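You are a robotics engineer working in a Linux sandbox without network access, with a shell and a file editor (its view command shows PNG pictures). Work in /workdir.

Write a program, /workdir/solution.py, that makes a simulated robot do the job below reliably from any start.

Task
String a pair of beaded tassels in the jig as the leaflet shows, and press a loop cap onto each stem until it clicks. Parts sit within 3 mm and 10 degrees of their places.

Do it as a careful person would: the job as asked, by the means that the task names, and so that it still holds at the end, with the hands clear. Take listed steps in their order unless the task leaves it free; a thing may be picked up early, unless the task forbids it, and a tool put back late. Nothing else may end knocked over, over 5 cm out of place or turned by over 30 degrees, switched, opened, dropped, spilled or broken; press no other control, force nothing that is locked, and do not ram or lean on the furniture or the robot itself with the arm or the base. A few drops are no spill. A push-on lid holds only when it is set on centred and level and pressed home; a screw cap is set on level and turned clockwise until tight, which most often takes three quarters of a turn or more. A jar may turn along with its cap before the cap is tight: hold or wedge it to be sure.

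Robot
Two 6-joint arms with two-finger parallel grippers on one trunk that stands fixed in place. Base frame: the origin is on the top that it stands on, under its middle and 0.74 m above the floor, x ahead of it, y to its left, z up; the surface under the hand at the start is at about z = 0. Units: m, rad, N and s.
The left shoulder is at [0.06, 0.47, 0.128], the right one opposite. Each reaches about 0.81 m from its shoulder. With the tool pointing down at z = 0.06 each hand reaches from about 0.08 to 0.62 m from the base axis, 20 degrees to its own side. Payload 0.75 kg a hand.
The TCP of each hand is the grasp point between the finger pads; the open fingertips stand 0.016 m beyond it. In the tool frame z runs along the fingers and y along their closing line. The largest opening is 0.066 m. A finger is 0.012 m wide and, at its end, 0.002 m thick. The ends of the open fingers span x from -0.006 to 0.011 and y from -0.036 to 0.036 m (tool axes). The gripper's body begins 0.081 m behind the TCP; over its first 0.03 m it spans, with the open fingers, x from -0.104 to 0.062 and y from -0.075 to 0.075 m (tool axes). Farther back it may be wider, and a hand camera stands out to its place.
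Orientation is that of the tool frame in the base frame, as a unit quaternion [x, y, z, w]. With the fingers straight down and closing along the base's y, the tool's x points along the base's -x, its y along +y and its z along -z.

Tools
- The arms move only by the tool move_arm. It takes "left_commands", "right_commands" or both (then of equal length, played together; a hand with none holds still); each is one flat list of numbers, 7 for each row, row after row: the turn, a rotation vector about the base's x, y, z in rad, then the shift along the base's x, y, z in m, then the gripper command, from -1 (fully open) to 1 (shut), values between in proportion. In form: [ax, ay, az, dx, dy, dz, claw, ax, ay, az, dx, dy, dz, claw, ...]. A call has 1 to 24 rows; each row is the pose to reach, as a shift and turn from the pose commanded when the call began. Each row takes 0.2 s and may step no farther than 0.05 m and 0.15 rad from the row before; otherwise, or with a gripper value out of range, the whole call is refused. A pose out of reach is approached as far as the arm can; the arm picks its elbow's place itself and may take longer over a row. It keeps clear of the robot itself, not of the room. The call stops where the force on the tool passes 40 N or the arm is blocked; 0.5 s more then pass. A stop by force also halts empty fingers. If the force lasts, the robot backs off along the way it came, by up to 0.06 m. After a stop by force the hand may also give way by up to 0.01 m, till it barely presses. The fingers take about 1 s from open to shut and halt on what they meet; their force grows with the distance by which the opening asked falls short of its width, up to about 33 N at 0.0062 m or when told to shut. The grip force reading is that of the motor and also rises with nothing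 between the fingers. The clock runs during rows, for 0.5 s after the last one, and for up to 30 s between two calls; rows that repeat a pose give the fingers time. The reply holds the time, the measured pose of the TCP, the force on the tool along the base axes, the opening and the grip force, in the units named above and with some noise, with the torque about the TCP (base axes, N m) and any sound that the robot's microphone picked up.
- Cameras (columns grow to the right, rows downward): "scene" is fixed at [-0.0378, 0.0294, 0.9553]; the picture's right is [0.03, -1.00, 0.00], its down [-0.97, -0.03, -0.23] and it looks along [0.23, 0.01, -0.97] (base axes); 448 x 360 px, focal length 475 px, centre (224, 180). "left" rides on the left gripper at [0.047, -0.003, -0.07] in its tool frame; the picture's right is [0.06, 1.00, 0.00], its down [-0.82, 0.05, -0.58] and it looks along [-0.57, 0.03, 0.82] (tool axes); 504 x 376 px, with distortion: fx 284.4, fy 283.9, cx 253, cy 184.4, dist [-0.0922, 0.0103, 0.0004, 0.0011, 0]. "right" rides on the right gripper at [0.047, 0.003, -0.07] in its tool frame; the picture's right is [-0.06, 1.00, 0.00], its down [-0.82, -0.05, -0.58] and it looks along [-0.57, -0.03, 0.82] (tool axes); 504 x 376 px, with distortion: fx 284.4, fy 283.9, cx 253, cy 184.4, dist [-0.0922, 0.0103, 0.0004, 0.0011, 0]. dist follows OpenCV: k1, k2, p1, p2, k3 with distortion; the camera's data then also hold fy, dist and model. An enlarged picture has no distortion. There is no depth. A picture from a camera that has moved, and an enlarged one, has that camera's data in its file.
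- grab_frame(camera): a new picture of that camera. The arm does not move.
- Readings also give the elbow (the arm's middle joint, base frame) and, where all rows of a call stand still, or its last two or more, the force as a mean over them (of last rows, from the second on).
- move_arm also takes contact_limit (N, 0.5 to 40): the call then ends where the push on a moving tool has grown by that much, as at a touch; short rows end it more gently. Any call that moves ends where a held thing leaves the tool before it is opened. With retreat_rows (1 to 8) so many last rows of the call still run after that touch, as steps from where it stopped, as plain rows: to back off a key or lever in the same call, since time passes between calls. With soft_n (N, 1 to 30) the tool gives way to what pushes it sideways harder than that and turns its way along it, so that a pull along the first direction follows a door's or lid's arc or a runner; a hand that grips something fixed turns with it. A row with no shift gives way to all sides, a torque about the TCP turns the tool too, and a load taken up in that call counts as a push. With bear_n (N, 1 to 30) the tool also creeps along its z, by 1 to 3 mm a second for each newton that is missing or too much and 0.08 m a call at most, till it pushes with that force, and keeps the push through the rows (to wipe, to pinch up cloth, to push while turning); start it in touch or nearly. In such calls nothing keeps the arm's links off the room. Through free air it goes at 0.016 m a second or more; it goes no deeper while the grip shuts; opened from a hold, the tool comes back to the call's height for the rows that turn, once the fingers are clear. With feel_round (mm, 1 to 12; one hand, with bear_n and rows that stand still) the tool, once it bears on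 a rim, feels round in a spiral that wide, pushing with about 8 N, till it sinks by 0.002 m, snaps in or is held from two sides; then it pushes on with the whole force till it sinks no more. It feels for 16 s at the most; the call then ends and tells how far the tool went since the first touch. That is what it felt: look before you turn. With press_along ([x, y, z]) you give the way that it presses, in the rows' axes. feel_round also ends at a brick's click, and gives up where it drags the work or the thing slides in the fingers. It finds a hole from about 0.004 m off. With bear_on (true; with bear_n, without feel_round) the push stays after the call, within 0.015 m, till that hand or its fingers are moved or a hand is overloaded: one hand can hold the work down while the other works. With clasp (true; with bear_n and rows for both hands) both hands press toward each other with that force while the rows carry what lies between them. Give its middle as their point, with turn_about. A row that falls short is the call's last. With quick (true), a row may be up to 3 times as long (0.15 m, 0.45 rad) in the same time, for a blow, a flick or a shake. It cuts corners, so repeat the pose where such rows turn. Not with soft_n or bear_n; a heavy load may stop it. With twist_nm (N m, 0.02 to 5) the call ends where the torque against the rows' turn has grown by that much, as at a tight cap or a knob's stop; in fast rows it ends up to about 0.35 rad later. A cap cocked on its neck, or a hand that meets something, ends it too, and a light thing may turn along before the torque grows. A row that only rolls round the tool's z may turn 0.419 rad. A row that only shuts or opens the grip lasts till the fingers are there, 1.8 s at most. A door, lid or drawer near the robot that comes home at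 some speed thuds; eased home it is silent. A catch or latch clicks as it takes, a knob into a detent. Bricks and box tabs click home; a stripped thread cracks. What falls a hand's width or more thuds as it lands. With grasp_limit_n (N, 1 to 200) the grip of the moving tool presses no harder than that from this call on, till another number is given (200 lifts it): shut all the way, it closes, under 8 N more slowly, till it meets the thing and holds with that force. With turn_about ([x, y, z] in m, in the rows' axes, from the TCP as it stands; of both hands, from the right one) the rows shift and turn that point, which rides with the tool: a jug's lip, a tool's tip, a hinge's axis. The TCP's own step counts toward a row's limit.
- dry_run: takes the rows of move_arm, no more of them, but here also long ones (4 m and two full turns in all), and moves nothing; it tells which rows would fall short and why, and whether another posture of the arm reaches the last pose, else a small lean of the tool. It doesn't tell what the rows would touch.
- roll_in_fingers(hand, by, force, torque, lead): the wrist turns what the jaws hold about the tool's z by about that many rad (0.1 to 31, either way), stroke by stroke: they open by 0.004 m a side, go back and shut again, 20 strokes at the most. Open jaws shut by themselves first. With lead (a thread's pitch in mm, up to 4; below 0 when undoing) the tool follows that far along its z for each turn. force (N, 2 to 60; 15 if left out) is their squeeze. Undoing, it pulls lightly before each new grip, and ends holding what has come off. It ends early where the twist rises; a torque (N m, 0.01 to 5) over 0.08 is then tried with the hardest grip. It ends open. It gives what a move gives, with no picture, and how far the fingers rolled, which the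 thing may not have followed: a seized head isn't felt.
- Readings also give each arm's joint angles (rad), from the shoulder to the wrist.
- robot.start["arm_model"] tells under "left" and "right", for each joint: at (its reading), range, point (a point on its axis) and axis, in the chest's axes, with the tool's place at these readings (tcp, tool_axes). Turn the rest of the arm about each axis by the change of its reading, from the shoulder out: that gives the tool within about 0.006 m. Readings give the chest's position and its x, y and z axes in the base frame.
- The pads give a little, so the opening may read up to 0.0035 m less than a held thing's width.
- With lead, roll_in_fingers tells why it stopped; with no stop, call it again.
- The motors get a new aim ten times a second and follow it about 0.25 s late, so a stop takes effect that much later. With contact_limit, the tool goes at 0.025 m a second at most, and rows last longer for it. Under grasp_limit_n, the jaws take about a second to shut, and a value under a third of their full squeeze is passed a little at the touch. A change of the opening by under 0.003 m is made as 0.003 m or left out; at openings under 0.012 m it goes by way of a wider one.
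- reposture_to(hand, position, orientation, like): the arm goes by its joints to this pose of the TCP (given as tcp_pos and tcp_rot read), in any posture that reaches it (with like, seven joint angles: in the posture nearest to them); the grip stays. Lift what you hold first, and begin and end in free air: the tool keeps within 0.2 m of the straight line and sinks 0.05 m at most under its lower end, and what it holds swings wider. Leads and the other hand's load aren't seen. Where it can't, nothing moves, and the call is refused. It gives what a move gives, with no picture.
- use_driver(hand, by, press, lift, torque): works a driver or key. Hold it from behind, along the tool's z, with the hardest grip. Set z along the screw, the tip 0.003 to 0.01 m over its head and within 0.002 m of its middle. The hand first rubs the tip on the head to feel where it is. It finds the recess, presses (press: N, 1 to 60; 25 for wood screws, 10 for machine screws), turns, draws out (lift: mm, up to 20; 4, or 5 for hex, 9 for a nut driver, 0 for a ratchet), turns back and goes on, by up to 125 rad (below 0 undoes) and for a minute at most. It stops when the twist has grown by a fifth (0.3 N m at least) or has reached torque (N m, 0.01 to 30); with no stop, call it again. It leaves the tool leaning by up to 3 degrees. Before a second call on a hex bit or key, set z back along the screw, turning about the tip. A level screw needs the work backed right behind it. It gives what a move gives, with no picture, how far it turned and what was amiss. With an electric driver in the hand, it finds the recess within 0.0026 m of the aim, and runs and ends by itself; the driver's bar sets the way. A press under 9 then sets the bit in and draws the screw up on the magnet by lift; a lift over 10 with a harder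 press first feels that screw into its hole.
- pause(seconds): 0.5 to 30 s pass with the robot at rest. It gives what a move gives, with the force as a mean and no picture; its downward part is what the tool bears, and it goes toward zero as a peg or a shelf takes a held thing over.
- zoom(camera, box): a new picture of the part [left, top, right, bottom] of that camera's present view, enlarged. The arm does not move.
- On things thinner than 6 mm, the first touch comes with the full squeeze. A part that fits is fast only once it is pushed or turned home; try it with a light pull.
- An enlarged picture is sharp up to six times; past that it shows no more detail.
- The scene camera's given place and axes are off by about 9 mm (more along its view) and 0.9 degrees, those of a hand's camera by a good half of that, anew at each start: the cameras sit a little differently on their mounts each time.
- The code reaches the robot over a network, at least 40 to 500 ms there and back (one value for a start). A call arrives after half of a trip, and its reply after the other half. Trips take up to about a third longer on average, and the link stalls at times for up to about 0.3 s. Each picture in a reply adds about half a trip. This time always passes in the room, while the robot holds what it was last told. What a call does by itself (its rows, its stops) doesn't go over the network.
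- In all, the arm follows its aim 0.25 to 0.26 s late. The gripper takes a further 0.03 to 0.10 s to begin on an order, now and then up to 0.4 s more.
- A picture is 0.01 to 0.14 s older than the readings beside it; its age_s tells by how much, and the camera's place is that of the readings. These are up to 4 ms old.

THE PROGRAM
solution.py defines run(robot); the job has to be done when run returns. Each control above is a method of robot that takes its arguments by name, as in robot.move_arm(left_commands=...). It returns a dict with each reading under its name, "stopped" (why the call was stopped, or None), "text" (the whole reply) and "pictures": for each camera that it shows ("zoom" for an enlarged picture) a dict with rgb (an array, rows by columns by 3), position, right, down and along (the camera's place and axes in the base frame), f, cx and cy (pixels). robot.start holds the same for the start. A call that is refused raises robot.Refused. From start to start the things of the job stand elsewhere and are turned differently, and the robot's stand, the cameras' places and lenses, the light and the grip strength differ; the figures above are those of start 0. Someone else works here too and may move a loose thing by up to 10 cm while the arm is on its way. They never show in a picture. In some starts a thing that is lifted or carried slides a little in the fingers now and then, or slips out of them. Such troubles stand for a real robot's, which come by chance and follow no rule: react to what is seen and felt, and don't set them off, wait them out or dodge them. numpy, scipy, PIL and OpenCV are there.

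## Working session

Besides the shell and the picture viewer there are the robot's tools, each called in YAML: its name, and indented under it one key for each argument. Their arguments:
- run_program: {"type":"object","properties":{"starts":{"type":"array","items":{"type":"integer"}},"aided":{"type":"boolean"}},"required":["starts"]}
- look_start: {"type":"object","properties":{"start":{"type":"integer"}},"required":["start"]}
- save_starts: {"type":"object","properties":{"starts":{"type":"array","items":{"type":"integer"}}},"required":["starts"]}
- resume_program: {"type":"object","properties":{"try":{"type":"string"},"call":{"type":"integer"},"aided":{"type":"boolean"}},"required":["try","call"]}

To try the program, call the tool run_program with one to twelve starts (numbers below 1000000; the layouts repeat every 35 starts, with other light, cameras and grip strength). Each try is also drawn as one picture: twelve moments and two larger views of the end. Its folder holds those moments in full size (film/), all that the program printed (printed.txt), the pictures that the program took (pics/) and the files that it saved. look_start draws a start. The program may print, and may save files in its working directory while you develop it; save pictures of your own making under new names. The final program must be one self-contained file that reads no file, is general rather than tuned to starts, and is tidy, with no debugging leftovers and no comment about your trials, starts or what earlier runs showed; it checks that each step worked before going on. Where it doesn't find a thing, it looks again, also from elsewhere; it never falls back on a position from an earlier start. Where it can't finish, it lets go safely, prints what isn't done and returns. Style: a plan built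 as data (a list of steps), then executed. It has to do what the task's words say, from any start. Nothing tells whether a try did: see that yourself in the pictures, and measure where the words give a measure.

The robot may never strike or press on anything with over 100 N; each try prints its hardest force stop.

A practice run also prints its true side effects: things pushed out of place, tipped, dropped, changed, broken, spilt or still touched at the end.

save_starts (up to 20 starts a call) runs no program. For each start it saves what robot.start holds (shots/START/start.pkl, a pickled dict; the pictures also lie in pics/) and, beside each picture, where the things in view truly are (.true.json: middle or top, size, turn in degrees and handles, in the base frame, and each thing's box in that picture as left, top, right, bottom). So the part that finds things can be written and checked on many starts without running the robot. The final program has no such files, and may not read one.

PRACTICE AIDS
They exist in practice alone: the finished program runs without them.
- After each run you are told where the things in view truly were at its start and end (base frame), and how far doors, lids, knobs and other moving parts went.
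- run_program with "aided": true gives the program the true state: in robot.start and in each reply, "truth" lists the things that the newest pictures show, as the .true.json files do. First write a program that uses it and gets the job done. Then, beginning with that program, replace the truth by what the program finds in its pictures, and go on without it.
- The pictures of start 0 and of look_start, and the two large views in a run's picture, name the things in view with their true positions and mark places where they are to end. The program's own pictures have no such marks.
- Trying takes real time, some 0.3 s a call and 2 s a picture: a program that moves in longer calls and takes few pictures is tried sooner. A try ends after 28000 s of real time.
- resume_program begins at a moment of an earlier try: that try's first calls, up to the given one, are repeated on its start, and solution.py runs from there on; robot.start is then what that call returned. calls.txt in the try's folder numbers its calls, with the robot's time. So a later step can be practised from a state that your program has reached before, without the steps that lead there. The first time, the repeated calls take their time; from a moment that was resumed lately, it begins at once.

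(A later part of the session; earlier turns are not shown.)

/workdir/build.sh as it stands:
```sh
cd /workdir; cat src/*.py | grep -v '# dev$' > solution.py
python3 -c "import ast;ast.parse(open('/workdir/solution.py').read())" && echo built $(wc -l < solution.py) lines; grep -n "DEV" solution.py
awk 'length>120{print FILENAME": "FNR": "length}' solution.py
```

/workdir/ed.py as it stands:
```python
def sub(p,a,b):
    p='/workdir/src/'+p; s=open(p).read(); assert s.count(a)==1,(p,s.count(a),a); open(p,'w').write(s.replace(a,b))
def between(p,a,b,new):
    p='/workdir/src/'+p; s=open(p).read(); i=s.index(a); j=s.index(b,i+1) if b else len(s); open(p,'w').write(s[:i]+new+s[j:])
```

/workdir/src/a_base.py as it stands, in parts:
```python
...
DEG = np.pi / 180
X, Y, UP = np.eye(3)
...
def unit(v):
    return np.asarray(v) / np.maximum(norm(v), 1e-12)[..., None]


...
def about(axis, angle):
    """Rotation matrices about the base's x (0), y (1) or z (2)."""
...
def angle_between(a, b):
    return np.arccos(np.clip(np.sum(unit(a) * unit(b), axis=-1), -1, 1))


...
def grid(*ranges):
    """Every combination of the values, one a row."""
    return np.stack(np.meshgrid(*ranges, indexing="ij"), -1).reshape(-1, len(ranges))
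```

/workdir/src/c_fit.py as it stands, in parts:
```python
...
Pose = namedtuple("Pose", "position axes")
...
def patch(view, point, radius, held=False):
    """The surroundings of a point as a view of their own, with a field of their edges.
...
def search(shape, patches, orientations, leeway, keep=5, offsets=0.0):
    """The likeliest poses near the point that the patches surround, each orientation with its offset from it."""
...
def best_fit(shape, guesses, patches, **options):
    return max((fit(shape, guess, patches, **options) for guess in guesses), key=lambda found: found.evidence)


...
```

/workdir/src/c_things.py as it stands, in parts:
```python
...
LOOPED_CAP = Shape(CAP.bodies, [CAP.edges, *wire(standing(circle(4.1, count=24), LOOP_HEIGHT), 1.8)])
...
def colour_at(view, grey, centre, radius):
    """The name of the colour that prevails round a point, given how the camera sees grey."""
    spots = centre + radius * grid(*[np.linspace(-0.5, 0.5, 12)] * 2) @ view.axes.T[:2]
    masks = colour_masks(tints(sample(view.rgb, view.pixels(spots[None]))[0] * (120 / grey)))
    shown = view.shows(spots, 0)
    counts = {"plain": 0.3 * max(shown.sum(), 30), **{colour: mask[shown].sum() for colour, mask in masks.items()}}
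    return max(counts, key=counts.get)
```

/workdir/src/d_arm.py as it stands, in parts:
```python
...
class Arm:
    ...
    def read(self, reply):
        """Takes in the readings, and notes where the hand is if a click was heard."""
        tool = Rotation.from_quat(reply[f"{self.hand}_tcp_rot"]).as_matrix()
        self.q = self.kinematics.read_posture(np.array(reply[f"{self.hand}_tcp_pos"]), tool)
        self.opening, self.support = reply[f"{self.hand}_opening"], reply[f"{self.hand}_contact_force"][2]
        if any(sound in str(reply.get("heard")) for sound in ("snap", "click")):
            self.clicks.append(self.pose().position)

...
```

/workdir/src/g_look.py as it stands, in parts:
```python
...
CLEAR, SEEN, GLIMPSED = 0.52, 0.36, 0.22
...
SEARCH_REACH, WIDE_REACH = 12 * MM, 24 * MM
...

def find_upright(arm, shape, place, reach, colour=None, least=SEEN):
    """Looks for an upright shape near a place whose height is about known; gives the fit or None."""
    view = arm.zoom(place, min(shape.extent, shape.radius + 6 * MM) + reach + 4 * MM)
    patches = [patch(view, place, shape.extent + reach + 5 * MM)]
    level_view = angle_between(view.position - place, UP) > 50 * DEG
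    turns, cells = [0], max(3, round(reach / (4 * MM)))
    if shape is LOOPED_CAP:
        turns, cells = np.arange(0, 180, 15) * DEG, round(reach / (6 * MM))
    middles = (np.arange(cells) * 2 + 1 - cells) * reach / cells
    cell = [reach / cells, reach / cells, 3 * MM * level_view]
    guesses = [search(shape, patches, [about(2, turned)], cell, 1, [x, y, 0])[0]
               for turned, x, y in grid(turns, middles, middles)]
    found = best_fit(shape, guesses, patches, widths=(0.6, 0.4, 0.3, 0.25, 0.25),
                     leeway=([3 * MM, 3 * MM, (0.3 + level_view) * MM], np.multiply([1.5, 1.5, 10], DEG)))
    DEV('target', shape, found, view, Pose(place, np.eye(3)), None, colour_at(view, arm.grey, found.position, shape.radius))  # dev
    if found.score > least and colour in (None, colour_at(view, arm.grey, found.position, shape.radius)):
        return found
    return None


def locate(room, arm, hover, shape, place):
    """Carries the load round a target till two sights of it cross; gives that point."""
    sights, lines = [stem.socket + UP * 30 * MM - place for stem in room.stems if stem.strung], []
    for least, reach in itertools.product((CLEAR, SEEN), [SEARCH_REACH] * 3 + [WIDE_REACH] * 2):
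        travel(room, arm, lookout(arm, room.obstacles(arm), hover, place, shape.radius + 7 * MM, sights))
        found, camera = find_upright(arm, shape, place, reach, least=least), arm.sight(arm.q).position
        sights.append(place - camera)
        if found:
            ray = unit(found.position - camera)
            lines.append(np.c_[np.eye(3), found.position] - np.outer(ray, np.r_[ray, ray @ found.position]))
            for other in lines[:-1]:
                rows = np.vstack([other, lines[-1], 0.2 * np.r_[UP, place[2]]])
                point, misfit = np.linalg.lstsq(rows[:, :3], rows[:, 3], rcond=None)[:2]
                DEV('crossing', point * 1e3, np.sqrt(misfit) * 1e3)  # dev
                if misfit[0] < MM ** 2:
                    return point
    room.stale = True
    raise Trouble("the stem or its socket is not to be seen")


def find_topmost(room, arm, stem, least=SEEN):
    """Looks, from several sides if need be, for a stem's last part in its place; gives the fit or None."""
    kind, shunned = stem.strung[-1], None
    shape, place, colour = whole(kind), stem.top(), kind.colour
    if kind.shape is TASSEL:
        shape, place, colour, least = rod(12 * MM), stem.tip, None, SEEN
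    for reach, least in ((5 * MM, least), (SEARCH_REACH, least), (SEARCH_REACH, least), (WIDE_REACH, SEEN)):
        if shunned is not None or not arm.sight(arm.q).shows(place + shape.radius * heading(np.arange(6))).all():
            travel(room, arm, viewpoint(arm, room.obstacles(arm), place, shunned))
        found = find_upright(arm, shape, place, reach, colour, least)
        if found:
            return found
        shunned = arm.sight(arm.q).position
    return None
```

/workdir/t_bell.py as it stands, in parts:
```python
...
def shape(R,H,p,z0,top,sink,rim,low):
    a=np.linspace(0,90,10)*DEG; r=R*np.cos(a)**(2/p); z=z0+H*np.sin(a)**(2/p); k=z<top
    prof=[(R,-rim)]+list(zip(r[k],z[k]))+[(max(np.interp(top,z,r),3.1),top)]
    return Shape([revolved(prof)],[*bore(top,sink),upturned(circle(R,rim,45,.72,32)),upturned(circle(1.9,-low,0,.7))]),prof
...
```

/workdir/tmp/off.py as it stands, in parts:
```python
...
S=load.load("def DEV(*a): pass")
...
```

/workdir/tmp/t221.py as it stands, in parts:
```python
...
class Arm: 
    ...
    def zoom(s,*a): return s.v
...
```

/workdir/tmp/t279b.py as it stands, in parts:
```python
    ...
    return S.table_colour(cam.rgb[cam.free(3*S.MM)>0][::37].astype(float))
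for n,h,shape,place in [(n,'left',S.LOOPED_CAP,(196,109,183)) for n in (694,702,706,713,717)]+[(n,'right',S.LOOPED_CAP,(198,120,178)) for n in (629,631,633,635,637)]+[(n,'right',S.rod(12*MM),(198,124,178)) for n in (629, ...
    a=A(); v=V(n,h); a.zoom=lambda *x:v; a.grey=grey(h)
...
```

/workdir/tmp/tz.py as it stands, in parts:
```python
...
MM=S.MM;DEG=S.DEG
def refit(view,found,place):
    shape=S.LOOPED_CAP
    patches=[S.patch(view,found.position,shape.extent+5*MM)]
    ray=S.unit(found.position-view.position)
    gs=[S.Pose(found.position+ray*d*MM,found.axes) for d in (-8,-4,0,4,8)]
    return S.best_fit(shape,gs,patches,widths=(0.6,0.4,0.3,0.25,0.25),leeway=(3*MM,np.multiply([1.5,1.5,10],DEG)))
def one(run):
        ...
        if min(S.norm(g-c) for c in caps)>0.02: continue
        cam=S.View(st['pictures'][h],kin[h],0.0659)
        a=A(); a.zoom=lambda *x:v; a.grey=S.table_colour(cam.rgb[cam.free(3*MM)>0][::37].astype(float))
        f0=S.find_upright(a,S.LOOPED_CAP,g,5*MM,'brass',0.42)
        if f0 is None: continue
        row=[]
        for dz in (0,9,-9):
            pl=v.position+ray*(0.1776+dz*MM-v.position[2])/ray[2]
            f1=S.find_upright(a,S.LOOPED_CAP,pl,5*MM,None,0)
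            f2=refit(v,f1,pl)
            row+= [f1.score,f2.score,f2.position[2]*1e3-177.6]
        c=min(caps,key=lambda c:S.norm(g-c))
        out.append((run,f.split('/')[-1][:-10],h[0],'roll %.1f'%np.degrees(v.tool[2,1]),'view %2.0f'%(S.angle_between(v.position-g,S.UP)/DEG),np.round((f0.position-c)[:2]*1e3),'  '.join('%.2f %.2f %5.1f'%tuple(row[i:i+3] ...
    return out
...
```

```bash
cd /workdir; cat > tmp/e.py <<'E'
import re
s=open('src/g_look.py').read()
a=s.index("def find_upright"); b=s.index("def locate")
new='''def fit_upright(shape, view, place, reach):
    """The best fit of an upright shape within some reach of a place whose height is about known."""
    patches = [patch(view, place, shape.extent + reach + 5 * MM)]
    level_view = angle_between(view.position - place, UP) > 50 * DEG
    turns, cells = [0], max(3, round(reach / (4 * MM)))
    if shape is LOOPED_CAP:
        turns, cells = np.arange(0, 180, 15) * DEG, max(1, round(reach / (6 * MM)))
    middles = (np.arange(cells) * 2 + 1 - cells) * reach / cells
    cell = [reach / cells, reach / cells, 3 * MM * level_view]
    guesses = [search(shape, patches, [about(2, turned)], cell, 1, [x, y, 0])[0]
               for turned, x, y in grid(turns, middles, middles)]
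    return best_fit(shape, guesses, patches, widths=(0.6, 0.4, 0.3, 0.25, 0.25),
                    leeway=([3 * MM, 3 * MM, (0.3 + level_view) * MM], np.multiply([1.5, 1.5, 10], DEG)))


def find_upright(arm, shape, place, reach, colour=None, least=SEEN):
    """Looks for an upright shape near a place, and for a cap also nearer and farther; gives the fit or None."""
    view = arm.zoom(place, min(shape.extent, shape.radius + 6 * MM) + reach + 4 * MM)
    found = fit_upright(shape, view, place, reach)
    if shape is LOOPED_CAP and found.score < CLEAR:
        ray = unit(found.position - view.position)
        others = [fit_upright(shape, view, found.position + ray * depth * MM, 3 * MM) for depth in range(-12, 13, 3)]
        found = max([found] + [other for other in others if other.score > CLEAR], key=lambda other: other.score)
    DEV('target', shape, found, view, Pose(place, np.eye(3)), None, colour_at(view, arm.grey, found.position, shape.radius))  # dev
    if found.score > least and colour in (None, colour_at(view, arm.grey, found.position, shape.radius)):
        return found
    return None


'''
open('src/g_look.py','w').write(s[:a]+new+s[b:])
E
python3 tmp/e.py; sh build.sh
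python3 - <<'E'
s=open('/workdir/tmp/tz.py').read()
s=s.replace("""            f1=S.find_upright(a,S.LOOPED_CAP,pl,5*MM,None,0)
            f2=refit(v,f1,pl)
            row+= [f1.score,f2.score,f2.position[2]*1e3-177.6]
""","""            f2=S.find_upright(a,S.LOOPED_CAP,pl,5*MM,None,0)
            row+= [f2.score,(np.degrees(np.arctan2(*f2.axes[1::-1,0])-np.arctan2(*f0.axes[1::-1,0]))+90)%180-90,f2.position[2]*1e3-177.6]
""").replace("'%.2f %.2f %5.1f'","'%.2f %3.0f %5.1f'")
open('/workdir/tmp/tz2.py','w').write(s)
E
export PYTHONPATH=.:tmp:$PYTHONPATH; time OMP_NUM_THREADS=1 python3 tmp/tz2.py > tmp/tz2.txt; python3 - <<'E'
import numpy as np
R=np.array([[float(x) for x in l.split()[-9:]] for l in open('/workdir/tmp/tz2.txt')])
for i,n in zip((0,3,6),('0','+9','-9')):
    print(n,'score pct',np.percentile(R[:,i],[0,5,25,50]).round(2),'turn>8:',(abs(R[:,i+1])>8).sum(),'|dz|>3:',(abs(R[:,i+2])>3).sum(),'|dz|>5:',(abs(R[:,i+2])>5).sum(),'of',len(R))
for l,r in zip(open('/workdir/tmp/tz2.txt'),R):
    if abs(r[2])>2: print(l,end='')
E
sed -i 's/(196,109,183)/(196,109,186)/' tmp/t279b.py; OMP_NUM_THREADS=1 python3 tmp/t279b.py | head -20
```

```text
built 2154 lines
0 score pct [0.45 0.53 0.58 0.62] turn>8: 0 |dz|>3: 12 |dz|>5: 10 of 190
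+9 score pct [0.27 0.4  0.58 0.62] turn>8: 6 |dz|>3: 24 |dz|>5: 20 of 190
-9 score pct [0.28 0.45 0.56 0.61] turn>8: 8 |dz|>3: 38 |dz|>5: 36 of 190
043_start223 508 r roll -0.2 view 20 [-0. -3.] 0.54   0  -2.7  0.53  -3   0.4  0.55  -2  -0.6
043_start225 530 r roll -0.7 view 43 [ -1. -13.] 0.64   0   4.7  0.61   0   4.1  0.40  13  -9.0
043_start225 531 r roll -0.6 view 43 [ -1. -13.] 0.64   0   4.7  0.64   0   4.1  0.53   1   0.5
043_start229 585 l roll 1.4 view 21 [ 8. -3.] 0.55   0   2.6  0.54  -0   0.4  0.53   0   2.1
043_start230 548 l roll -12.0 view 45 [16. -2.] 0.66   0  -9.0  0.27  -8   8.9  0.56   1  -7.1
043_start230 549 l roll -12.0 view 45 [16. -2.] 0.62   0  -8.9  0.30  15   8.9  0.67  -0  -9.3
043_start231 536 l roll 0.1 view 18 [1. 2.] 0.68   0   8.6  0.65   0   8.9  0.56  -2   2.7
043_start233 713 l roll 0.3 view 19 [-1.  2.] 0.60   0  11.5  0.55  -0   9.4  0.35  12  -8.9
044_start234 580 r roll -0.0 view 17 [-4.  3.] 0.62   0   8.6  0.62  -1   8.9  0.39  10  -9.0
044_start237 569 l roll -0.7 view  9 [-3. -0.] 0.53   0  11.9  0.54  -1  15.0  0.34  -4  -9.0
044_start239 593 r roll 0.7 view 18 [-5. -3.] 0.63   0   2.8  0.63  -7   0.4  0.61  -0   2.4
044_start241 585 l roll 0.1 view 46 [-0. -1.] 0.58   0   8.3  0.57  -0   8.7  0.28  26  -9.0
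044_start242 577 l roll -0.1 view 15 [ 7. -0.] 0.53   0 -11.6  0.29  14   9.0  0.50  -0  -9.1
044_start242 581 l roll -0.3 view 12 [ 9. -1.] 0.58   0 -11.9  0.40  -2   9.0  0.58  -0 -12.2
044_start242 582 l roll -0.3 view 12 [ 9. -1.] 0.53   0 -11.9  0.40  -2   9.0  0.55  -1 -15.0
694 left 12 False 0.08 [187.4 114.2 186. ] 17 plain 2.1s
694 left 24 True 0.61 [194.9 124.3 174.5] 148 brass 4.8s
702 left 12 True 0.61 [194.8 124.1 177.9] 146 brass 2.4s
702 left 24 True 0.62 [194.8 124.1 177.8] 147 brass 3.7s
706 left 12 False 0.29 [187.8 120.  186. ] 1 brass 2.3s
706 left 24 True 0.60 [194.8 124.3 177.4] 142 brass 5.1s
713 left 12 False 0.09 [183.8 102.5 186. ] 96 plain 2.3s
713 left 24 True 0.56 [195.1 124.  177.7] 145 brass 4.6s
717 left 12 False 0.30 [187.6 120.2 186. ] 106 brass 2.3s
717 left 24 True 0.61 [194.8 124.2 177.3] 143 brass 4.9s
629 right 12 False 0.15 [205.9 127.3 178. ] 114 plain 2.3s
629 right 24 False 0.31 [203.9 104.6 178. ] 137 plain 4.1s
631 right 12 False 0.25 [187.5 119.9 178. ] 99 plain 2.8s
631 right 24 False 0.22 [198.  104.6 178.1] 82 plain 5.2s
633 right 12 False 0.01 [189.7 120.  178. ] 165 plain 1.6s
633 right 24 False 0.22 [208.9 102.7 178. ] 154 plain 3.3s
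635 right 12 False 0.18 [197.2 107.8 178. ] 135 plain 1.5s
635 right 24 False 0.22 [183.1 131.  178. ] 98 plain 3.3s
637 right 12 False 0.23 [201.6 108.3 178. ] 100 plain 1.6s
637 right 24 False 0.41 [201.7 100.2 178.1] 108 plain 3.6s
real	6m39.215s
user	12m34.749s
sys	0m15.478s
```

```bash
cd /workdir; cat > tmp/e.py <<'E'
import ed
ed.sub('g_look.py',"""    for reach, least in ((5 * MM, least), (SEARCH_REACH, least), (SEARCH_REACH, least), (WIDE_REACH, SEEN)):
""","""    for reach, needed in [(5 * MM, least)] + [(SEARCH_REACH, least)] * 2 + [(WIDE_REACH, CLEAR)] * 2:
""")
ed.sub('g_look.py',"found = find_upright(arm, shape, place, reach, colour, least)","found = find_upright(arm, shape, place, reach, colour, needed)")
E
PYTHONPATH=. python3 tmp/e.py; sh build.sh; diff solution.py old/solution_048.py; python3 -m pyflakes solution.py 2>&1 | head; cp -r src old/src_050; cp solution.py old/solution_050.py
```

```text
built 2154 lines
1576,1577c1576,1577
< # How far from where one arm has seen a thing the other may see it: as a rule, and at worst.
< SEARCH_REACH, WIDE_REACH = 12 * MM, 24 * MM
---
> # How far from where one arm has seen a thing the other may see it.
> SEARCH_REACH = 12 * MM
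1692,1693c1692,1694
< def fit_upright(shape, view, place, reach):
<     """The best fit of an upright shape within some reach of a place whose height is about known."""
---
> def find_upright(arm, shape, place, reach, colour=None, least=SEEN):
>     """Looks for an upright shape near a place whose height is about known; gives the fit or None."""
>     view = arm.zoom(place, min(shape.extent, shape.radius + 6 * MM) + reach + 4 * MM)
1696,1698c1697
<     turns, cells = [0], max(3, round(reach / (4 * MM)))
<     if shape is LOOPED_CAP:
<         turns, cells = np.arange(0, 180, 15) * DEG, max(1, round(reach / (6 * MM)))
---
>     turns, cells = (np.arange(0, 180, 15) * DEG, 1 + (reach > 5 * MM)) if shape is LOOPED_CAP else ([0], 3)
1703,1714c1702,1703
<     return best_fit(shape, guesses, patches, widths=(0.6, 0.4, 0.3, 0.25, 0.25),
<                     leeway=([3 * MM, 3 * MM, (0.3 + level_view) * MM], np.multiply([1.5, 1.5, 10], DEG)))
< 
< 
< def find_upright(arm, shape, place, reach, colour=None, least=SEEN):
<     """Looks for an upright shape near a place, and for a cap also nearer and farther; gives the fit or None."""
<     view = arm.zoom(place, min(shape.extent, shape.radius + 6 * MM) + reach + 4 * MM)
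<     found = fit_upright(shape, view, place, reach)
<     if shape is LOOPED_CAP and found.score < CLEAR:
<         ray = unit(found.position - view.position)
<         others = [fit_upright(shape, view, found.position + ray * depth * MM, 3 * MM) for depth in range(-12, 13, 3)]
<         found = max([found] + [other for other in others if other.score > CLEAR], key=lambda other: other.score)
---
>     found = best_fit(shape, guesses, patches, widths=(0.6, 0.4, 0.3, 0.25, 0.25),
>                      leeway=([3 * MM, 3 * MM, (0.3 + level_view) * MM], np.multiply([1.5, 1.5, 10], DEG)))
1723c1712
<     for least, reach in itertools.product((CLEAR, SEEN), [SEARCH_REACH] * 3 + [WIDE_REACH] * 2):
---
>     for least in (CLEAR, CLEAR, CLEAR, SEEN, SEEN, SEEN):
1725c1714
<         found, camera = find_upright(arm, shape, place, reach, least=least), arm.sight(arm.q).position
---
>         found, camera = find_upright(arm, shape, place, SEARCH_REACH, least=least), arm.sight(arm.q).position
1745c1734
<     for reach, needed in [(5 * MM, least)] + [(SEARCH_REACH, least)] * 2 + [(WIDE_REACH, CLEAR)] * 2:
---
>     for reach in (5 * MM, SEARCH_REACH, SEARCH_REACH):
1748c1737
<         found = find_upright(arm, shape, place, reach, colour, needed)
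---
>         found = find_upright(arm, shape, place, reach, colour, least)
2049,2050c2038
<         cap = (find_upright(arm, LOOPED_CAP, cap.position, SEARCH_REACH, kind.colour)
<                or find_upright(arm, LOOPED_CAP, cap.position, WIDE_REACH, kind.colour))
---
>         cap = find_upright(arm, LOOPED_CAP, cap.position, SEARCH_REACH, kind.colour)
python3.13: No module named pyflakes
```

run_program:
  starts: [279,255,256,257,258,259,261,262,263,264,265,266]

```text
start 279: the program ran to its end; ended at 1108 s after 637 calls; force stops 0; side effects: none; picture: runs/051_start279/film.png
truly, at the start (base frame, m): tassel jig middle [0.241, 0.145, 0.021], turned -158.0 degrees; pink tassel middle [0.309, 0.361, 0.09], turned 90.0 degrees; brass bell cap middle [0.253, 0.361, 0.016], turned 90.0 degrees; pink silk ball middle [0.318, 0.245, 0.02], turned -95.0 degrees; stone spacer middle [0.109, 0.338, 0.005], turned -154.0 degrees; green drum bead middle [0.197, 0.361, 0.019], turned 90.0 degrees; stone spacer middle [0.161, 0.359, 0.005], turned -80.0 degrees; pearl bead middle [0.253, 0.305, 0.015], turned 90.0 degrees; pink tassel middle [0.309, -0.181, 0.09], turned 90.0 degrees; brass bell cap middle [0.253, -0.181, 0.016], turned 90.0 degrees; pink silk ball middle [0.212, -0.137, 0.02], turned -45.0 degrees; stone spacer middle [0.177, -0.036, 0.009], turned -57.0 degrees; green drum bead middle [0.35, -0.096, 0.01], turned 92.0 degrees; stone spacer middle [0.334, -0.033, 0.005], turned 23.0 degrees; pearl bead middle [0.18, -0.188, 0.015], turned 110.0 degrees; brass loop cap middle [0.182, 0.274, 0.014], turned -69.0 degrees
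truly, at the end (base frame, m): tassel jig middle [0.241, 0.145, 0.021], turned -158.0 degrees; pink tassel middle [0.287, 0.164, 0.096], turned -10.0 degrees; brass bell cap middle [0.287, 0.164, 0.084], turned 0.0 degrees; pink silk ball middle [0.286, 0.164, 0.103], turned 169.0 degrees; stone spacer middle [0.286, 0.163, 0.15], turned -169.0 degrees; green drum bead middle [0.287, 0.164, 0.135], turned 96.0 degrees; stone spacer middle [0.287, 0.164, 0.119], turned -125.0 degrees; pearl bead middle [0.286, 0.164, 0.162], turned 16.0 degrees; pink tassel middle [0.195, 0.127, 0.096], turned 159.0 degrees; pink silk ball middle [0.195, 0.127, 0.103], turned 24.0 degrees; green drum bead middle [0.196, 0.127, 0.135], turned 115.0 degrees; stone spacer middle [0.196, 0.127, 0.119], turned -12.0 degrees; brass loop cap middle [0.287, 0.163, 0.183], turned -158.0 degrees; brass loop cap middle [0.195, 0.127, 0.182], turned 22.0 degrees; pink scarf middle [0.345, 0.558, 0.018], its own corners [[0.384, 0.533, 0.001], [0.445, 0.64, 0.001], [0.25, 0.651, 0.001], [0.216, 0.491, 0.001]], 37% lying open; yellow t-shirt middle [0.322, -0.394, 0.009], its own corners (two of the hem, then the upper outer ends) [[0.388, -0.273, 0.002], [0.381, -0.275, 0.016], [0.459, -0.375, 0.009], [0.468, -0.385, 0.01]], the middle of its top edge [0.226, -0.297, 0.023], 32% lying open
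Both tassels are strung and both caps have clicked.

start 255: the program ran to its end; ended at 999 s after 642 calls; force stops 0; side effects: none; picture: runs/051_start255/film.png
truly, at the start (base frame, m): tassel jig middle [0.275, -0.002, 0.021], turned 175.0 degrees; pink tassel middle [0.309, 0.311, 0.09], turned 90.0 degrees; brass bell cap middle [0.253, 0.311, 0.016], turned 90.0 degrees; pink silk ball middle [0.322, 0.265, 0.02], turned 123.0 degrees; stone spacer middle [0.117, 0.285, 0.005], turned -34.0 degrees; green drum bead middle [0.174, 0.355, 0.01], turned -1.0 degrees; stone spacer middle [0.329, 0.221, 0.013], turned -49.0 degrees; pearl bead middle [0.253, 0.255, 0.015], turned 90.0 degrees; pink tassel middle [0.309, -0.231, 0.09], turned 90.0 degrees; brass bell cap middle [0.238, -0.239, 0.016], turned -69.0 degrees; pink silk ball middle [0.184, -0.164, 0.02], turned -42.0 degrees; stone spacer middle [0.22, -0.104, 0.013], turned -170.0 degrees; green drum bead middle [0.328, -0.191, 0.019], turned -128.0 degrees; stone spacer middle [0.342, -0.114, 0.009], turned -76.0 degrees; pearl bead middle [0.197, -0.231, 0.015], turned 90.0 degrees; brass loop cap middle [0.197, 0.199, 0.02], turned 90.0 degrees
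truly, at the end (base frame, m): tassel jig middle [0.275, -0.002, 0.021], turned 175.0 degrees; pink tassel middle [0.225, 0.002, 0.096], turned 76.0 degrees; brass bell cap middle [0.225, 0.002, 0.084], turned 52.0 degrees; pink silk ball middle [0.225, 0.002, 0.103], turned 88.0 degrees; stone spacer middle [0.225, 0.003, 0.15], turned -50.0 degrees; green drum bead middle [0.224, 0.003, 0.135], turned -61.0 degrees; stone spacer middle [0.224, 0.003, 0.119], turned -61.0 degrees; pearl bead middle [0.225, 0.002, 0.162], turned 23.0 degrees; pink tassel middle [0.326, -0.006, 0.096], turned -153.0 degrees; brass bell cap middle [0.325, -0.006, 0.084], turned -131.0 degrees; pink silk ball middle [0.325, -0.006, 0.103], turned 64.0 degrees; stone spacer middle [0.325, -0.006, 0.119], turned -113.0 degrees; green drum bead middle [0.326, -0.006, 0.135], turned -70.0 degrees; stone spacer middle [0.326, -0.006, 0.15], turned -48.0 degrees; pearl bead middle [0.326, -0.006, 0.162], turned -35.0 degrees; brass loop cap middle [0.225, 0.002, 0.182], turned -4.0 degrees
Trouble on the right stem: the tassel does not lie in the fingers as it should.
Both tassels are strung and both caps have clicked.

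start 256: the program ran to its end; ended at 1003 s after 590 calls; force stops 0; side effects: none; picture: runs/051_start256/film.png
truly, at the start (base frame, m): tassel jig middle [0.188, -0.025, 0.021], turned 131.0 degrees; pink tassel middle [0.309, 0.261, 0.09], turned 90.0 degrees; brass bell cap middle [0.253, 0.261, 0.016], turned 90.0 degrees; pink silk ball middle [0.309, 0.205, 0.02], turned 90.0 degrees; stone spacer middle [0.165, 0.21, 0.009], turned -166.0 degrees; green drum bead middle [0.214, 0.202, 0.019], turned -131.0 degrees; stone spacer middle [0.309, 0.149, 0.013], turned 90.0 degrees; pearl bead middle [0.253, 0.205, 0.015], turned 90.0 degrees; pink tassel middle [0.309, -0.281, 0.09], turned 90.0 degrees; brass bell cap middle [0.253, -0.281, 0.016], turned 90.0 degrees; pink silk ball middle [0.197, -0.225, 0.02], turned 90.0 degrees; stone spacer middle [0.181, -0.135, 0.008], turned 161.0 degrees; green drum bead middle [0.314, -0.233, 0.02], turned -131.0 degrees; stone spacer middle [0.309, -0.169, 0.013], turned 90.0 degrees; pearl bead middle [0.197, -0.281, 0.015], turned 90.0 degrees; brass loop cap middle [0.194, 0.123, 0.015], turned -3.0 degrees
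truly, at the end (base frame, m): tassel jig middle [0.186, -0.026, 0.021], turned 133.0 degrees; pink tassel middle [0.152, 0.01, 0.096], turned 18.0 degrees; brass bell cap middle [0.151, 0.01, 0.084], turned 79.0 degrees; pink silk ball middle [0.151, 0.01, 0.103], turned 98.0 degrees; stone spacer middle [0.152, 0.01, 0.15], turned -115.0 degrees; green drum bead middle [0.152, 0.01, 0.135], turned -161.0 degrees; stone spacer middle [0.152, 0.01, 0.119], turned 29.0 degrees; pearl bead middle [0.152, 0.01, 0.162], turned 105.0 degrees; pink tassel middle [0.219, -0.063, 0.096], turned 107.0 degrees; brass bell cap middle [0.22, -0.062, 0.084], turned 113.0 degrees; pink silk ball middle [0.22, -0.063, 0.103], turned 95.0 degrees; stone spacer middle [0.22, -0.062, 0.15], turned 150.0 degrees; green drum bead middle [0.22, -0.063, 0.135], turned -108.0 degrees; stone spacer middle [0.22, -0.063, 0.119], turned 95.0 degrees; pearl bead middle [0.219, -0.063, 0.162], turned 108.0 degrees; brass loop cap middle [0.152, 0.01, 0.182], turned -49.0 degrees
Both tassels are strung and both caps have clicked.

start 257: the program ran to its end; ended at 946 s after 595 calls; force stops 0; side effects: none; picture: runs/051_start257/film.png
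truly, at the start (base frame, m): tassel jig middle [0.299, 0.013, 0.021], turned -143.0 degrees; pink tassel middle [0.359, 0.261, 0.09], turned 90.0 degrees; brass bell cap middle [0.311, 0.276, 0.016], turned 7.0 degrees; pink silk ball middle [0.359, 0.205, 0.02], turned 90.0 degrees; stone spacer middle [0.247, 0.205, 0.013], turned 90.0 degrees; green drum bead middle [0.257, 0.067, 0.01], turned -138.0 degrees; stone spacer middle [0.359, 0.149, 0.013], turned 90.0 degrees; pearl bead middle [0.176, 0.23, 0.007], turned 4.0 degrees; pink tassel middle [0.359, -0.281, 0.09], turned 90.0 degrees; brass bell cap middle [0.303, -0.281, 0.016], turned 90.0 degrees; pink silk ball middle [0.238, -0.127, 0.012], turned -11.0 degrees; stone spacer middle [0.301, -0.132, 0.005], turned -150.0 degrees; green drum bead middle [0.241, -0.324, 0.01], turned 0.0 degrees; stone spacer middle [0.359, -0.169, 0.013], turned 90.0 degrees; pearl bead middle [0.406, -0.234, 0.008], turned -85.0 degrees; brass loop cap middle [0.299, 0.099, 0.006], turned -81.0 degrees
truly, at the end (base frame, m): tassel jig middle [0.299, 0.013, 0.021], turned -143.0 degrees; pink tassel middle [0.339, 0.044, 0.096], turned 5.0 degrees; brass bell cap middle [0.339, 0.045, 0.084], turned -80.0 degrees; pink silk ball middle [0.339, 0.044, 0.103], turned -17.0 degrees; green drum bead middle [0.339, 0.044, 0.135], turned -137.0 degrees; stone spacer middle [0.339, 0.044, 0.15], turned -9.0 degrees; pearl bead middle [0.339, 0.044, 0.162], turned -152.0 degrees; pink tassel middle [0.259, -0.017, 0.096], turned 123.0 degrees; brass bell cap middle [0.259, -0.017, 0.084], turned 154.0 degrees; pink silk ball middle [0.259, -0.018, 0.103], turned -20.0 degrees; stone spacer middle [0.259, -0.017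, 0.15], turned -119.0 degrees; green drum bead middle [0.259, -0.018, 0.135], turned 97.0 degrees; stone spacer middle [0.259, -0.018, 0.119], turned 124.0 degrees; pearl bead middle [0.259, -0.018, 0.162], turned -141.0 degrees; brass loop cap middle [0.338, 0.044, 0.183], turned -142.0 degrees; brass loop cap middle [0.259, -0.017, 0.182], turned 37.0 degrees
Both tassels are strung and both caps have clicked.

start 258: the program ran to its end; ended at 749 s after 528 calls; force stops 0; side effects: none; picture: runs/051_start258/film.png
truly, at the start (base frame, m): tassel jig middle [0.248, -0.012, 0.021], turned 133.0 degrees; pink tassel middle [0.359, 0.261, 0.09], turned 90.0 degrees; brass bell cap middle [0.314, 0.251, 0.016], turned -170.0 degrees; pink silk ball middle [0.359, 0.205, 0.02], turned 90.0 degrees; stone spacer middle [0.225, 0.24, 0.013], turned -157.0 degrees; green drum bead middle [0.244, 0.28, 0.019], turned 62.0 degrees; stone spacer middle [0.359, 0.149, 0.013], turned 90.0 degrees; pearl bead middle [0.303, 0.205, 0.015], turned 90.0 degrees; pink tassel middle [0.359, -0.281, 0.09], turned 90.0 degrees; brass bell cap middle [0.299, -0.297, 0.016], turned -27.0 degrees; pink silk ball middle [0.247, -0.225, 0.02], turned 90.0 degrees; stone spacer middle [0.247, -0.169, 0.013], turned 90.0 degrees; green drum bead middle [0.385, -0.227, 0.019], turned 131.0 degrees; stone spacer middle [0.211, -0.281, 0.005], turned -162.0 degrees; pearl bead middle [0.249, -0.305, 0.015], turned -18.0 degrees; brass loop cap middle [0.252, 0.124, 0.015], turned -159.0 degrees
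truly, at the end (base frame, m): tassel jig middle [0.248, -0.012, 0.021], turned 133.0 degrees; pink tassel middle [0.213, 0.024, 0.096], turned 64.0 degrees; brass bell cap middle [0.214, 0.024, 0.084], turned 170.0 degrees; pink silk ball middle [0.213, 0.024, 0.103], turned 74.0 degrees; stone spacer middle [0.214, 0.024, 0.119], turned -163.0 degrees; green drum bead middle [0.214, 0.024, 0.135], turned 53.0 degrees; stone spacer middle [0.214, 0.024, 0.15], turned 68.0 degrees; pearl bead middle [0.213, 0.025, 0.162], turned 100.0 degrees; pink tassel middle [0.283, -0.048, 0.096], turned 128.0 degrees; brass bell cap middle [0.282, -0.048, 0.084], turned -11.0 degrees; pink silk ball middle [0.283, -0.049, 0.103], turned 124.0 degrees; stone spacer middle [0.283, -0.048, 0.15], turned 89.0 degrees; green drum bead middle [0.283, -0.048, 0.135], turned 161.0 degrees; stone spacer middle [0.283, -0.047, 0.119], turned -151.0 degrees; pearl bead middle [0.283, -0.048, 0.162], turned -5.0 degrees; brass loop cap middle [0.213, 0.024, 0.182], turned 133.0 degrees
Both tassels are strung and both caps have clicked.

start 259: the program ran to its end; ended at 1125 s after 622 calls; force stops 0; side effects: none; picture: runs/051_start259/film.png
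truly, at the start (base frame, m): tassel jig middle [0.253, -0.076, 0.021], turned -86.0 degrees; pink tassel middle [0.359, 0.211, 0.09], turned 90.0 degrees; brass bell cap middle [0.273, 0.231, 0.016], turned 179.0 degrees; pink silk ball middle [0.372, 0.032, 0.012], turned -25.0 degrees; stone spacer middle [0.23, 0.169, 0.013], turned 72.0 degrees; green drum bead middle [0.204, 0.223, 0.01], turned -90.0 degrees; stone spacer middle [0.385, 0.117, 0.013], turned -64.0 degrees; pearl bead middle [0.303, 0.155, 0.015], turned 90.0 degrees; pink tassel middle [0.359, -0.331, 0.09], turned 90.0 degrees; brass bell cap middle [0.303, -0.331, 0.016], turned 90.0 degrees; pink silk ball middle [0.247, -0.275, 0.02], turned 90.0 degrees; stone spacer middle [0.285, -0.273, 0.013], turned 92.0 degrees; green drum bead middle [0.381, -0.283, 0.019], turned -42.0 degrees; stone spacer middle [0.395, -0.187, 0.005], turned -9.0 degrees; pearl bead middle [0.195, -0.353, 0.007], turned 170.0 degrees; brass loop cap middle [0.286, 0.056, 0.007], turned -146.0 degrees
truly, at the end (base frame, m): tassel jig middle [0.253, -0.076, 0.021], turned -86.0 degrees; pink tassel middle [0.249, -0.025, 0.096], turned 36.0 degrees; brass bell cap middle [0.249, -0.026, 0.084], turned -169.0 degrees; pink silk ball middle [0.249, -0.025, 0.103], turned -110.0 degrees; stone spacer middle [0.249, -0.026, 0.119], turned 63.0 degrees; green drum bead middle [0.25, -0.026, 0.135], turned -149.0 degrees; stone spacer middle [0.25, -0.026, 0.15], turned -32.0 degrees; pearl bead middle [0.25, -0.026, 0.162], turned 40.0 degrees; pink tassel middle [0.257, -0.127, 0.096], turned 119.0 degrees; brass bell cap middle [0.257, -0.126, 0.084], turned 118.0 degrees; pink silk ball middle [0.257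, -0.126, 0.103], turned 91.0 degrees; stone spacer middle [0.257, -0.127, 0.119], turned 114.0 degrees; green drum bead middle [0.257, -0.126, 0.135], turned -12.0 degrees; stone spacer middle [0.256, -0.126, 0.15], turned 9.0 degrees; pearl bead middle [0.257, -0.127, 0.162], turned -144.0 degrees; brass loop cap middle [0.249, -0.025, 0.182], turned 94.0 degrees
Both tassels are strung and both caps have clicked.

start 261: the program ran to its end; ended at 897 s after 552 calls; force stops 0; side effects: none; picture: runs/051_start261/film.png
truly, at the start (base frame, m): tassel jig middle [0.321, -0.06, 0.021], turned 179.0 degrees; pink tassel middle [0.359, 0.261, 0.09], turned 90.0 degrees; brass bell cap middle [0.303, 0.261, 0.016], turned 90.0 degrees; pink silk ball middle [0.197, 0.328, 0.012], turned 76.0 degrees; stone spacer middle [0.247, 0.205, 0.013], turned 90.0 degrees; green drum bead middle [0.266, 0.278, 0.019], turned 81.0 degrees; stone spacer middle [0.359, 0.149, 0.013], turned 90.0 degrees; pearl bead middle [0.136, 0.23, 0.007], turned 115.0 degrees; pink tassel middle [0.359, -0.281, 0.09], turned 90.0 degrees; brass bell cap middle [0.303, -0.281, 0.016], turned 90.0 degrees; pink silk ball middle [0.233, -0.223, 0.02], turned 87.0 degrees; stone spacer middle [0.309, -0.21, 0.013], turned -175.0 degrees; green drum bead middle [0.375, -0.188, 0.019], turned 8.0 degrees; stone spacer middle [0.388, -0.133, 0.005], turned 125.0 degrees; pearl bead middle [0.247, -0.281, 0.015], turned 90.0 degrees; brass loop cap middle [0.233, 0.115, 0.01], turned -108.0 degrees
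truly, at the end (base frame, m): tassel jig middle [0.321, -0.06, 0.021], turned 179.0 degrees; pink tassel middle [0.271, -0.058, 0.096], turned -5.0 degrees; brass bell cap middle [0.271, -0.058, 0.084], turned -124.0 degrees; pink silk ball middle [0.271, -0.058, 0.103], turned -165.0 degrees; stone spacer middle [0.271, -0.058, 0.119], turned 47.0 degrees; green drum bead middle [0.271, -0.058, 0.135], turned 50.0 degrees; stone spacer middle [0.271, -0.058, 0.15], turned 39.0 degrees; pearl bead middle [0.272, -0.058, 0.162], turned -148.0 degrees; pink tassel middle [0.371, -0.061, 0.096], turned 86.0 degrees; brass bell cap middle [0.371, -0.06, 0.084], turned -5.0 degrees; pink silk ball middle [0.371, -0.061, 0.103], turned 128.0 degrees; stone spacer middle [0.372, -0.061, 0.119], turned -120.0 degrees; green drum bead middle [0.371, -0.061, 0.135], turned 19.0 degrees; stone spacer middle [0.372, -0.061, 0.15], turned -165.0 degrees; pearl bead middle [0.372, -0.061, 0.162], turned 103.0 degrees; brass loop cap middle [0.272, -0.058, 0.183], turned -1.0 degrees
Both tassels are strung and both caps have clicked.

start 262: the program ran to its end; ended at 783 s after 540 calls; force stops 0; side effects: none; picture: runs/051_start262/film.png
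truly, at the start (base frame, m): tassel jig middle [0.206, -0.021, 0.021], turned 33.0 degrees; pink tassel middle [0.309, 0.261, 0.09], turned 90.0 degrees; brass bell cap middle [0.253, 0.261, 0.016], turned 90.0 degrees; pink silk ball middle [0.309, 0.205, 0.02], turned 90.0 degrees; green drum bead middle [0.258, 0.098, 0.011], turned -11.0 degrees; stone spacer middle [0.313, 0.11, 0.005], turned -173.0 degrees; pearl bead middle [0.097, 0.204, 0.007], turned -22.0 degrees; pink tassel middle [0.309, -0.281, 0.09], turned 90.0 degrees; brass bell cap middle [0.253, -0.281, 0.016], turned 90.0 degrees; pink silk ball middle [0.219, -0.232, 0.02], turned 150.0 degrees; stone spacer middle [0.291, -0.222, 0.013], turned 128.0 degrees; green drum bead middle [0.395, -0.235, 0.01], turned 73.0 degrees; stone spacer middle [0.323, -0.132, 0.005], turned 96.0 degrees; pearl bead middle [0.171, -0.184, 0.015], turned 71.0 degrees; brass loop cap middle [0.231, -0.125, 0.007], turned -175.0 degrees; red drum bead middle [0.253, -0.169, 0.019], turned 90.0 degrees
truly, at the end (base frame, m): tassel jig middle [0.206, -0.021, 0.021], turned 33.0 degrees; pink tassel middle [0.248, 0.006, 0.096], turned 128.0 degrees; brass bell cap middle [0.247, 0.005, 0.084], turned 152.0 degrees; pink silk ball middle [0.248, 0.006, 0.103], turned 51.0 degrees; stone spacer middle [0.248, 0.006, 0.119], turned -21.0 degrees; green drum bead middle [0.248, 0.007, 0.135], turned 28.0 degrees; stone spacer middle [0.247, 0.006, 0.15], turned -155.0 degrees; pearl bead middle [0.248, 0.006, 0.162], turned 86.0 degrees; pink tassel middle [0.164, -0.048, 0.096], turned 90.0 degrees; brass bell cap middle [0.164, -0.048, 0.084], turned 122.0 degrees; pink silk ball middle [0.164, -0.048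, 0.103], turned 165.0 degrees; stone spacer middle [0.164, -0.048, 0.119], turned 160.0 degrees; green drum bead middle [0.163, -0.048, 0.135], turned 65.0 degrees; stone spacer middle [0.163, -0.048, 0.15], turned 137.0 degrees; pearl bead middle [0.163, -0.048, 0.162], turned 101.0 degrees; brass loop cap middle [0.248, 0.006, 0.183], turned -147.0 degrees
Both tassels are strung and both caps have clicked.

start 263: the program ran to its end; ended at 808 s after 534 calls; force stops 0; side effects: none; picture: runs/051_start263/film.png
truly, at the start (base frame, m): tassel jig middle [0.192, 0.069, 0.021], turned 29.0 degrees; pink tassel middle [0.309, 0.361, 0.09], turned 90.0 degrees; brass bell cap middle [0.189, 0.234, 0.016], turned -33.0 degrees; pink silk ball middle [0.309, 0.305, 0.02], turned 90.0 degrees; stone spacer middle [0.197, 0.322, 0.013], turned -66.0 degrees; green drum bead middle [0.197, 0.361, 0.019], turned 90.0 degrees; stone spacer middle [0.309, 0.249, 0.013], turned 90.0 degrees; pink tassel middle [0.309, -0.181, 0.09], turned 90.0 degrees; brass bell cap middle [0.253, -0.181, 0.016], turned 90.0 degrees; pink silk ball middle [0.197, -0.125, 0.02], turned 90.0 degrees; stone spacer middle [0.292, -0.03, 0.005], turned -133.0 degrees; green drum bead middle [0.153, -0.076, 0.01], turned 91.0 degrees; stone spacer middle [0.322, -0.12, 0.013], turned 91.0 degrees; pearl bead middle [0.19, -0.237, 0.007], turned -102.0 degrees; brass loop cap middle [0.278, 0.194, 0.007], turned 123.0 degrees; brass loop cap middle [0.253, -0.125, 0.02], turned 90.0 degrees
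truly, at the end (base frame, m): tassel jig middle [0.192, 0.069, 0.021], turned 29.0 degrees; pink tassel middle [0.236, 0.094, 0.096], turned 59.0 degrees; brass bell cap middle [0.236, 0.094, 0.084], turned -31.0 degrees; pink silk ball middle [0.236, 0.093, 0.103], turned 68.0 degrees; stone spacer middle [0.236, 0.094, 0.119], turned -78.0 degrees; green drum bead middle [0.236, 0.094, 0.135], turned 75.0 degrees; stone spacer middle [0.236, 0.094, 0.15], turned 63.0 degrees; pearl bead middle [0.236, 0.094, 0.162], turned 52.0 degrees; pink tassel middle [0.148, 0.045, 0.096], turned -90.0 degrees; brass bell cap middle [0.148, 0.044, 0.084], turned 26.0 degrees; pink silk ball middle [0.149, 0.045, 0.103], turned 45.0 degrees; stone spacer middle [0.148, 0.044, 0.15], turned -115.0 degrees; green drum bead middle [0.148, 0.044, 0.135], turned -86.0 degrees; stone spacer middle [0.149, 0.045, 0.119], turned -3.0 degrees; pearl bead middle [0.148, 0.045, 0.162], turned -147.0 degrees; brass loop cap middle [0.236, 0.094, 0.182], turned 29.0 degrees
Both tassels are strung and both caps have clicked.

start 264: the program ran to its end; ended at 1012 s after 559 calls; force stops 0; side effects: none; picture: runs/051_start264/film.png
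truly, at the start (base frame, m): tassel jig middle [0.272, 0.024, 0.021], turned 65.0 degrees; pink tassel middle [0.309, 0.311, 0.09], turned 90.0 degrees; brass bell cap middle [0.253, 0.311, 0.016], turned 90.0 degrees; pink silk ball middle [0.311, 0.185, 0.02], turned 11.0 degrees; stone spacer middle [0.197, 0.255, 0.013], turned 90.0 degrees; green drum bead middle [0.197, 0.311, 0.019], turned 90.0 degrees; stone spacer middle [0.161, 0.197, 0.005], turned 70.0 degrees; pearl bead middle [0.253, 0.255, 0.015], turned 90.0 degrees; pink tassel middle [0.309, -0.231, 0.09], turned 90.0 degrees; brass bell cap middle [0.253, -0.231, 0.016], turned 90.0 degrees; pink silk ball middle [0.197, -0.175, 0.02], turned 90.0 degrees; stone spacer middle [0.197, -0.119, 0.013], turned 90.0 degrees; green drum bead middle [0.309, -0.175, 0.019], turned 90.0 degrees; stone spacer middle [0.342, -0.129, 0.009], turned 56.0 degrees; pearl bead middle [0.197, -0.231, 0.015], turned 90.0 degrees; brass loop cap middle [0.197, 0.199, 0.02], turned 90.0 degrees
truly, at the end (base frame, m): tassel jig middle [0.272, 0.024, 0.021], turned 65.0 degrees; pink tassel middle [0.294, 0.07, 0.096], turned 76.0 degrees; brass bell cap middle [0.293, 0.069, 0.084], turned 84.0 degrees; pink silk ball middle [0.294, 0.069, 0.103], turned 2.0 degrees; stone spacer middle [0.293, 0.07, 0.119], turned 99.0 degrees; green drum bead middle [0.293, 0.07, 0.135], turned 75.0 degrees; stone spacer middle [0.293, 0.07, 0.15], turned 88.0 degrees; pearl bead middle [0.293, 0.07, 0.162], turned 83.0 degrees; pink tassel middle [0.251, -0.022, 0.096], turned 106.0 degrees; brass bell cap middle [0.25, -0.022, 0.084], turned 92.0 degrees; pink silk ball middle [0.251, -0.022, 0.103], turned 92.0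 degrees; stone spacer middle [0.251, -0.021, 0.119], turned 80.0 degrees; green drum bead middle [0.251, -0.022, 0.135], turned 90.0 degrees; stone spacer middle [0.25, -0.022, 0.15], turned 80.0 degrees; pearl bead middle [0.25, -0.022, 0.162], turned 22.0 degrees; brass loop cap middle [0.294, 0.07, 0.182], turned 65.0 degrees
Both tassels are strung and both caps have clicked.

start 265: the program ran to its end; ended at 1108 s after 679 calls; force stops 0; side effects: none; picture: runs/051_start265/film.png
truly, at the start (base frame, m): tassel jig middle [0.236, 0.058, 0.021], turned 174.0 degrees; pink tassel middle [0.359, 0.361, 0.09], turned 90.0 degrees; brass bell cap middle [0.239, 0.26, 0.016], turned 33.0 degrees; pink silk ball middle [0.359, 0.305, 0.02], turned 90.0 degrees; stone spacer middle [0.272, 0.317, 0.013], turned -127.0 degrees; green drum bead middle [0.276, 0.387, 0.019], turned 32.0 degrees; stone spacer middle [0.373, 0.24, 0.013], turned 138.0 degrees; pearl bead middle [0.158, 0.308, 0.007], turned -119.0 degrees; pink tassel middle [0.359, -0.181, 0.09], turned 90.0 degrees; brass bell cap middle [0.303, -0.181, 0.016], turned 90.0 degrees; pink silk ball middle [0.229, -0.103, 0.02], turned 9.0 degrees; stone spacer middle [0.232, -0.032, 0.009], turned 2.0 degrees; green drum bead middle [0.359, -0.125, 0.019], turned 90.0 degrees; stone spacer middle [0.393, -0.093, 0.008], turned -100.0 degrees; pearl bead middle [0.247, -0.181, 0.015], turned 90.0 degrees; brass loop cap middle [0.309, 0.199, 0.007], turned -73.0 degrees
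truly, at the end (base frame, m): tassel jig middle [0.236, 0.058, 0.021], turned 174.0 degrees; pink tassel middle [0.186, 0.062, 0.096], turned -29.0 degrees; brass bell cap middle [0.187, 0.062, 0.084], turned -80.0 degrees; pink silk ball middle [0.185, 0.062, 0.103], turned -8.0 degrees; stone spacer middle [0.186, 0.063, 0.119], turned 159.0 degrees; green drum bead middle [0.186, 0.062, 0.135], turned -136.0 degrees; stone spacer middle [0.285, 0.053, 0.15], turned 110.0 degrees; pearl bead middle [0.186, 0.062, 0.162], turned -178.0 degrees; pink tassel middle [0.285, 0.053, 0.096], turned 152.0 degrees; brass bell cap middle [0.286, 0.053, 0.084], turned 5.0 degrees; pink silk ball middle [0.286, 0.053, 0.103], turned 10.0 degrees; stone spacer middle [0.186, 0.062, 0.15], turned 143.0 degrees; green drum bead middle [0.285, 0.053, 0.135], turned -15.0 degrees; stone spacer middle [0.286, 0.053, 0.119], turned -62.0 degrees; pearl bead middle [0.285, 0.053, 0.162], turned -17.0 degrees; brass loop cap middle [0.186, 0.062, 0.183], turned -5.0 degrees
Trouble on the right stem: there is no way to string the loop cap as it is held.
Both tassels are strung and both caps have clicked.

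start 266: the program ran to its end; ended at 945 s after 582 calls; force stops 0; side effects: none; picture: runs/051_start266/film.png
truly, at the start (base frame, m): tassel jig middle [0.186, 0.035, 0.021], turned -146.0 degrees; pink tassel middle [0.309, 0.311, 0.09], turned 90.0 degrees; brass bell cap middle [0.253, 0.311, 0.016], turned 90.0 degrees; pink silk ball middle [0.309, 0.255, 0.02], turned 90.0 degrees; stone spacer middle [0.114, 0.275, 0.005], turned 79.0 degrees; green drum bead middle [0.268, 0.246, 0.019], turned -168.0 degrees; stone spacer middle [0.316, 0.162, 0.009], turned -2.0 degrees; pearl bead middle [0.162, 0.3, 0.007], turned -148.0 degrees; pink tassel middle [0.309, -0.231, 0.09], turned 90.0 degrees; brass bell cap middle [0.252, -0.256, 0.016], turned 131.0 degrees; pink silk ball middle [0.225, -0.177, 0.02], turned 25.0 degrees; stone spacer middle [0.197, -0.119, 0.013], turned 90.0 degrees; green drum bead middle [0.309, -0.175, 0.019], turned 90.0 degrees; stone spacer middle [0.325, -0.087, 0.009], turned 54.0 degrees; pearl bead middle [0.193, -0.25, 0.015], turned -67.0 degrees; brass loop cap middle [0.304, 0.215, 0.015], turned 38.0 degrees
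truly, at the end (base frame, m): tassel jig middle [0.186, 0.035, 0.021], turned -146.0 degrees; pink tassel middle [0.228, 0.063, 0.096], turned 64.0 degrees; brass bell cap middle [0.227, 0.063, 0.084], turned 73.0 degrees; pink silk ball middle [0.227, 0.063, 0.103], turned 75.0 degrees; stone spacer middle [0.227, 0.063, 0.15], turned 85.0 degrees; green drum bead middle [0.227, 0.063, 0.135], turned -166.0 degrees; stone spacer middle [0.228, 0.064, 0.119], turned -45.0 degrees; pearl bead middle [0.228, 0.064, 0.162], turned -149.0 degrees; pink tassel middle [0.145, 0.007, 0.096], turned 16.0 degrees; brass bell cap middle [0.145, 0.008, 0.084], turned 81.0 degrees; pink silk ball middle [0.144, 0.007, 0.103], turned 45.0 degrees; stone spacer middle [0.145, 0.007, 0.119], turned 52.0 degrees; green drum bead middle [0.144, 0.008, 0.135], turned 32.0 degrees; stone spacer middle [0.145, 0.007, 0.15], turned 87.0 degrees; pearl bead middle [0.145, 0.007, 0.162], turned -90.0 degrees; brass loop cap middle [0.228, 0.063, 0.182], turned -146.0 degrees
Both tassels are strung and both caps have clicked.
```

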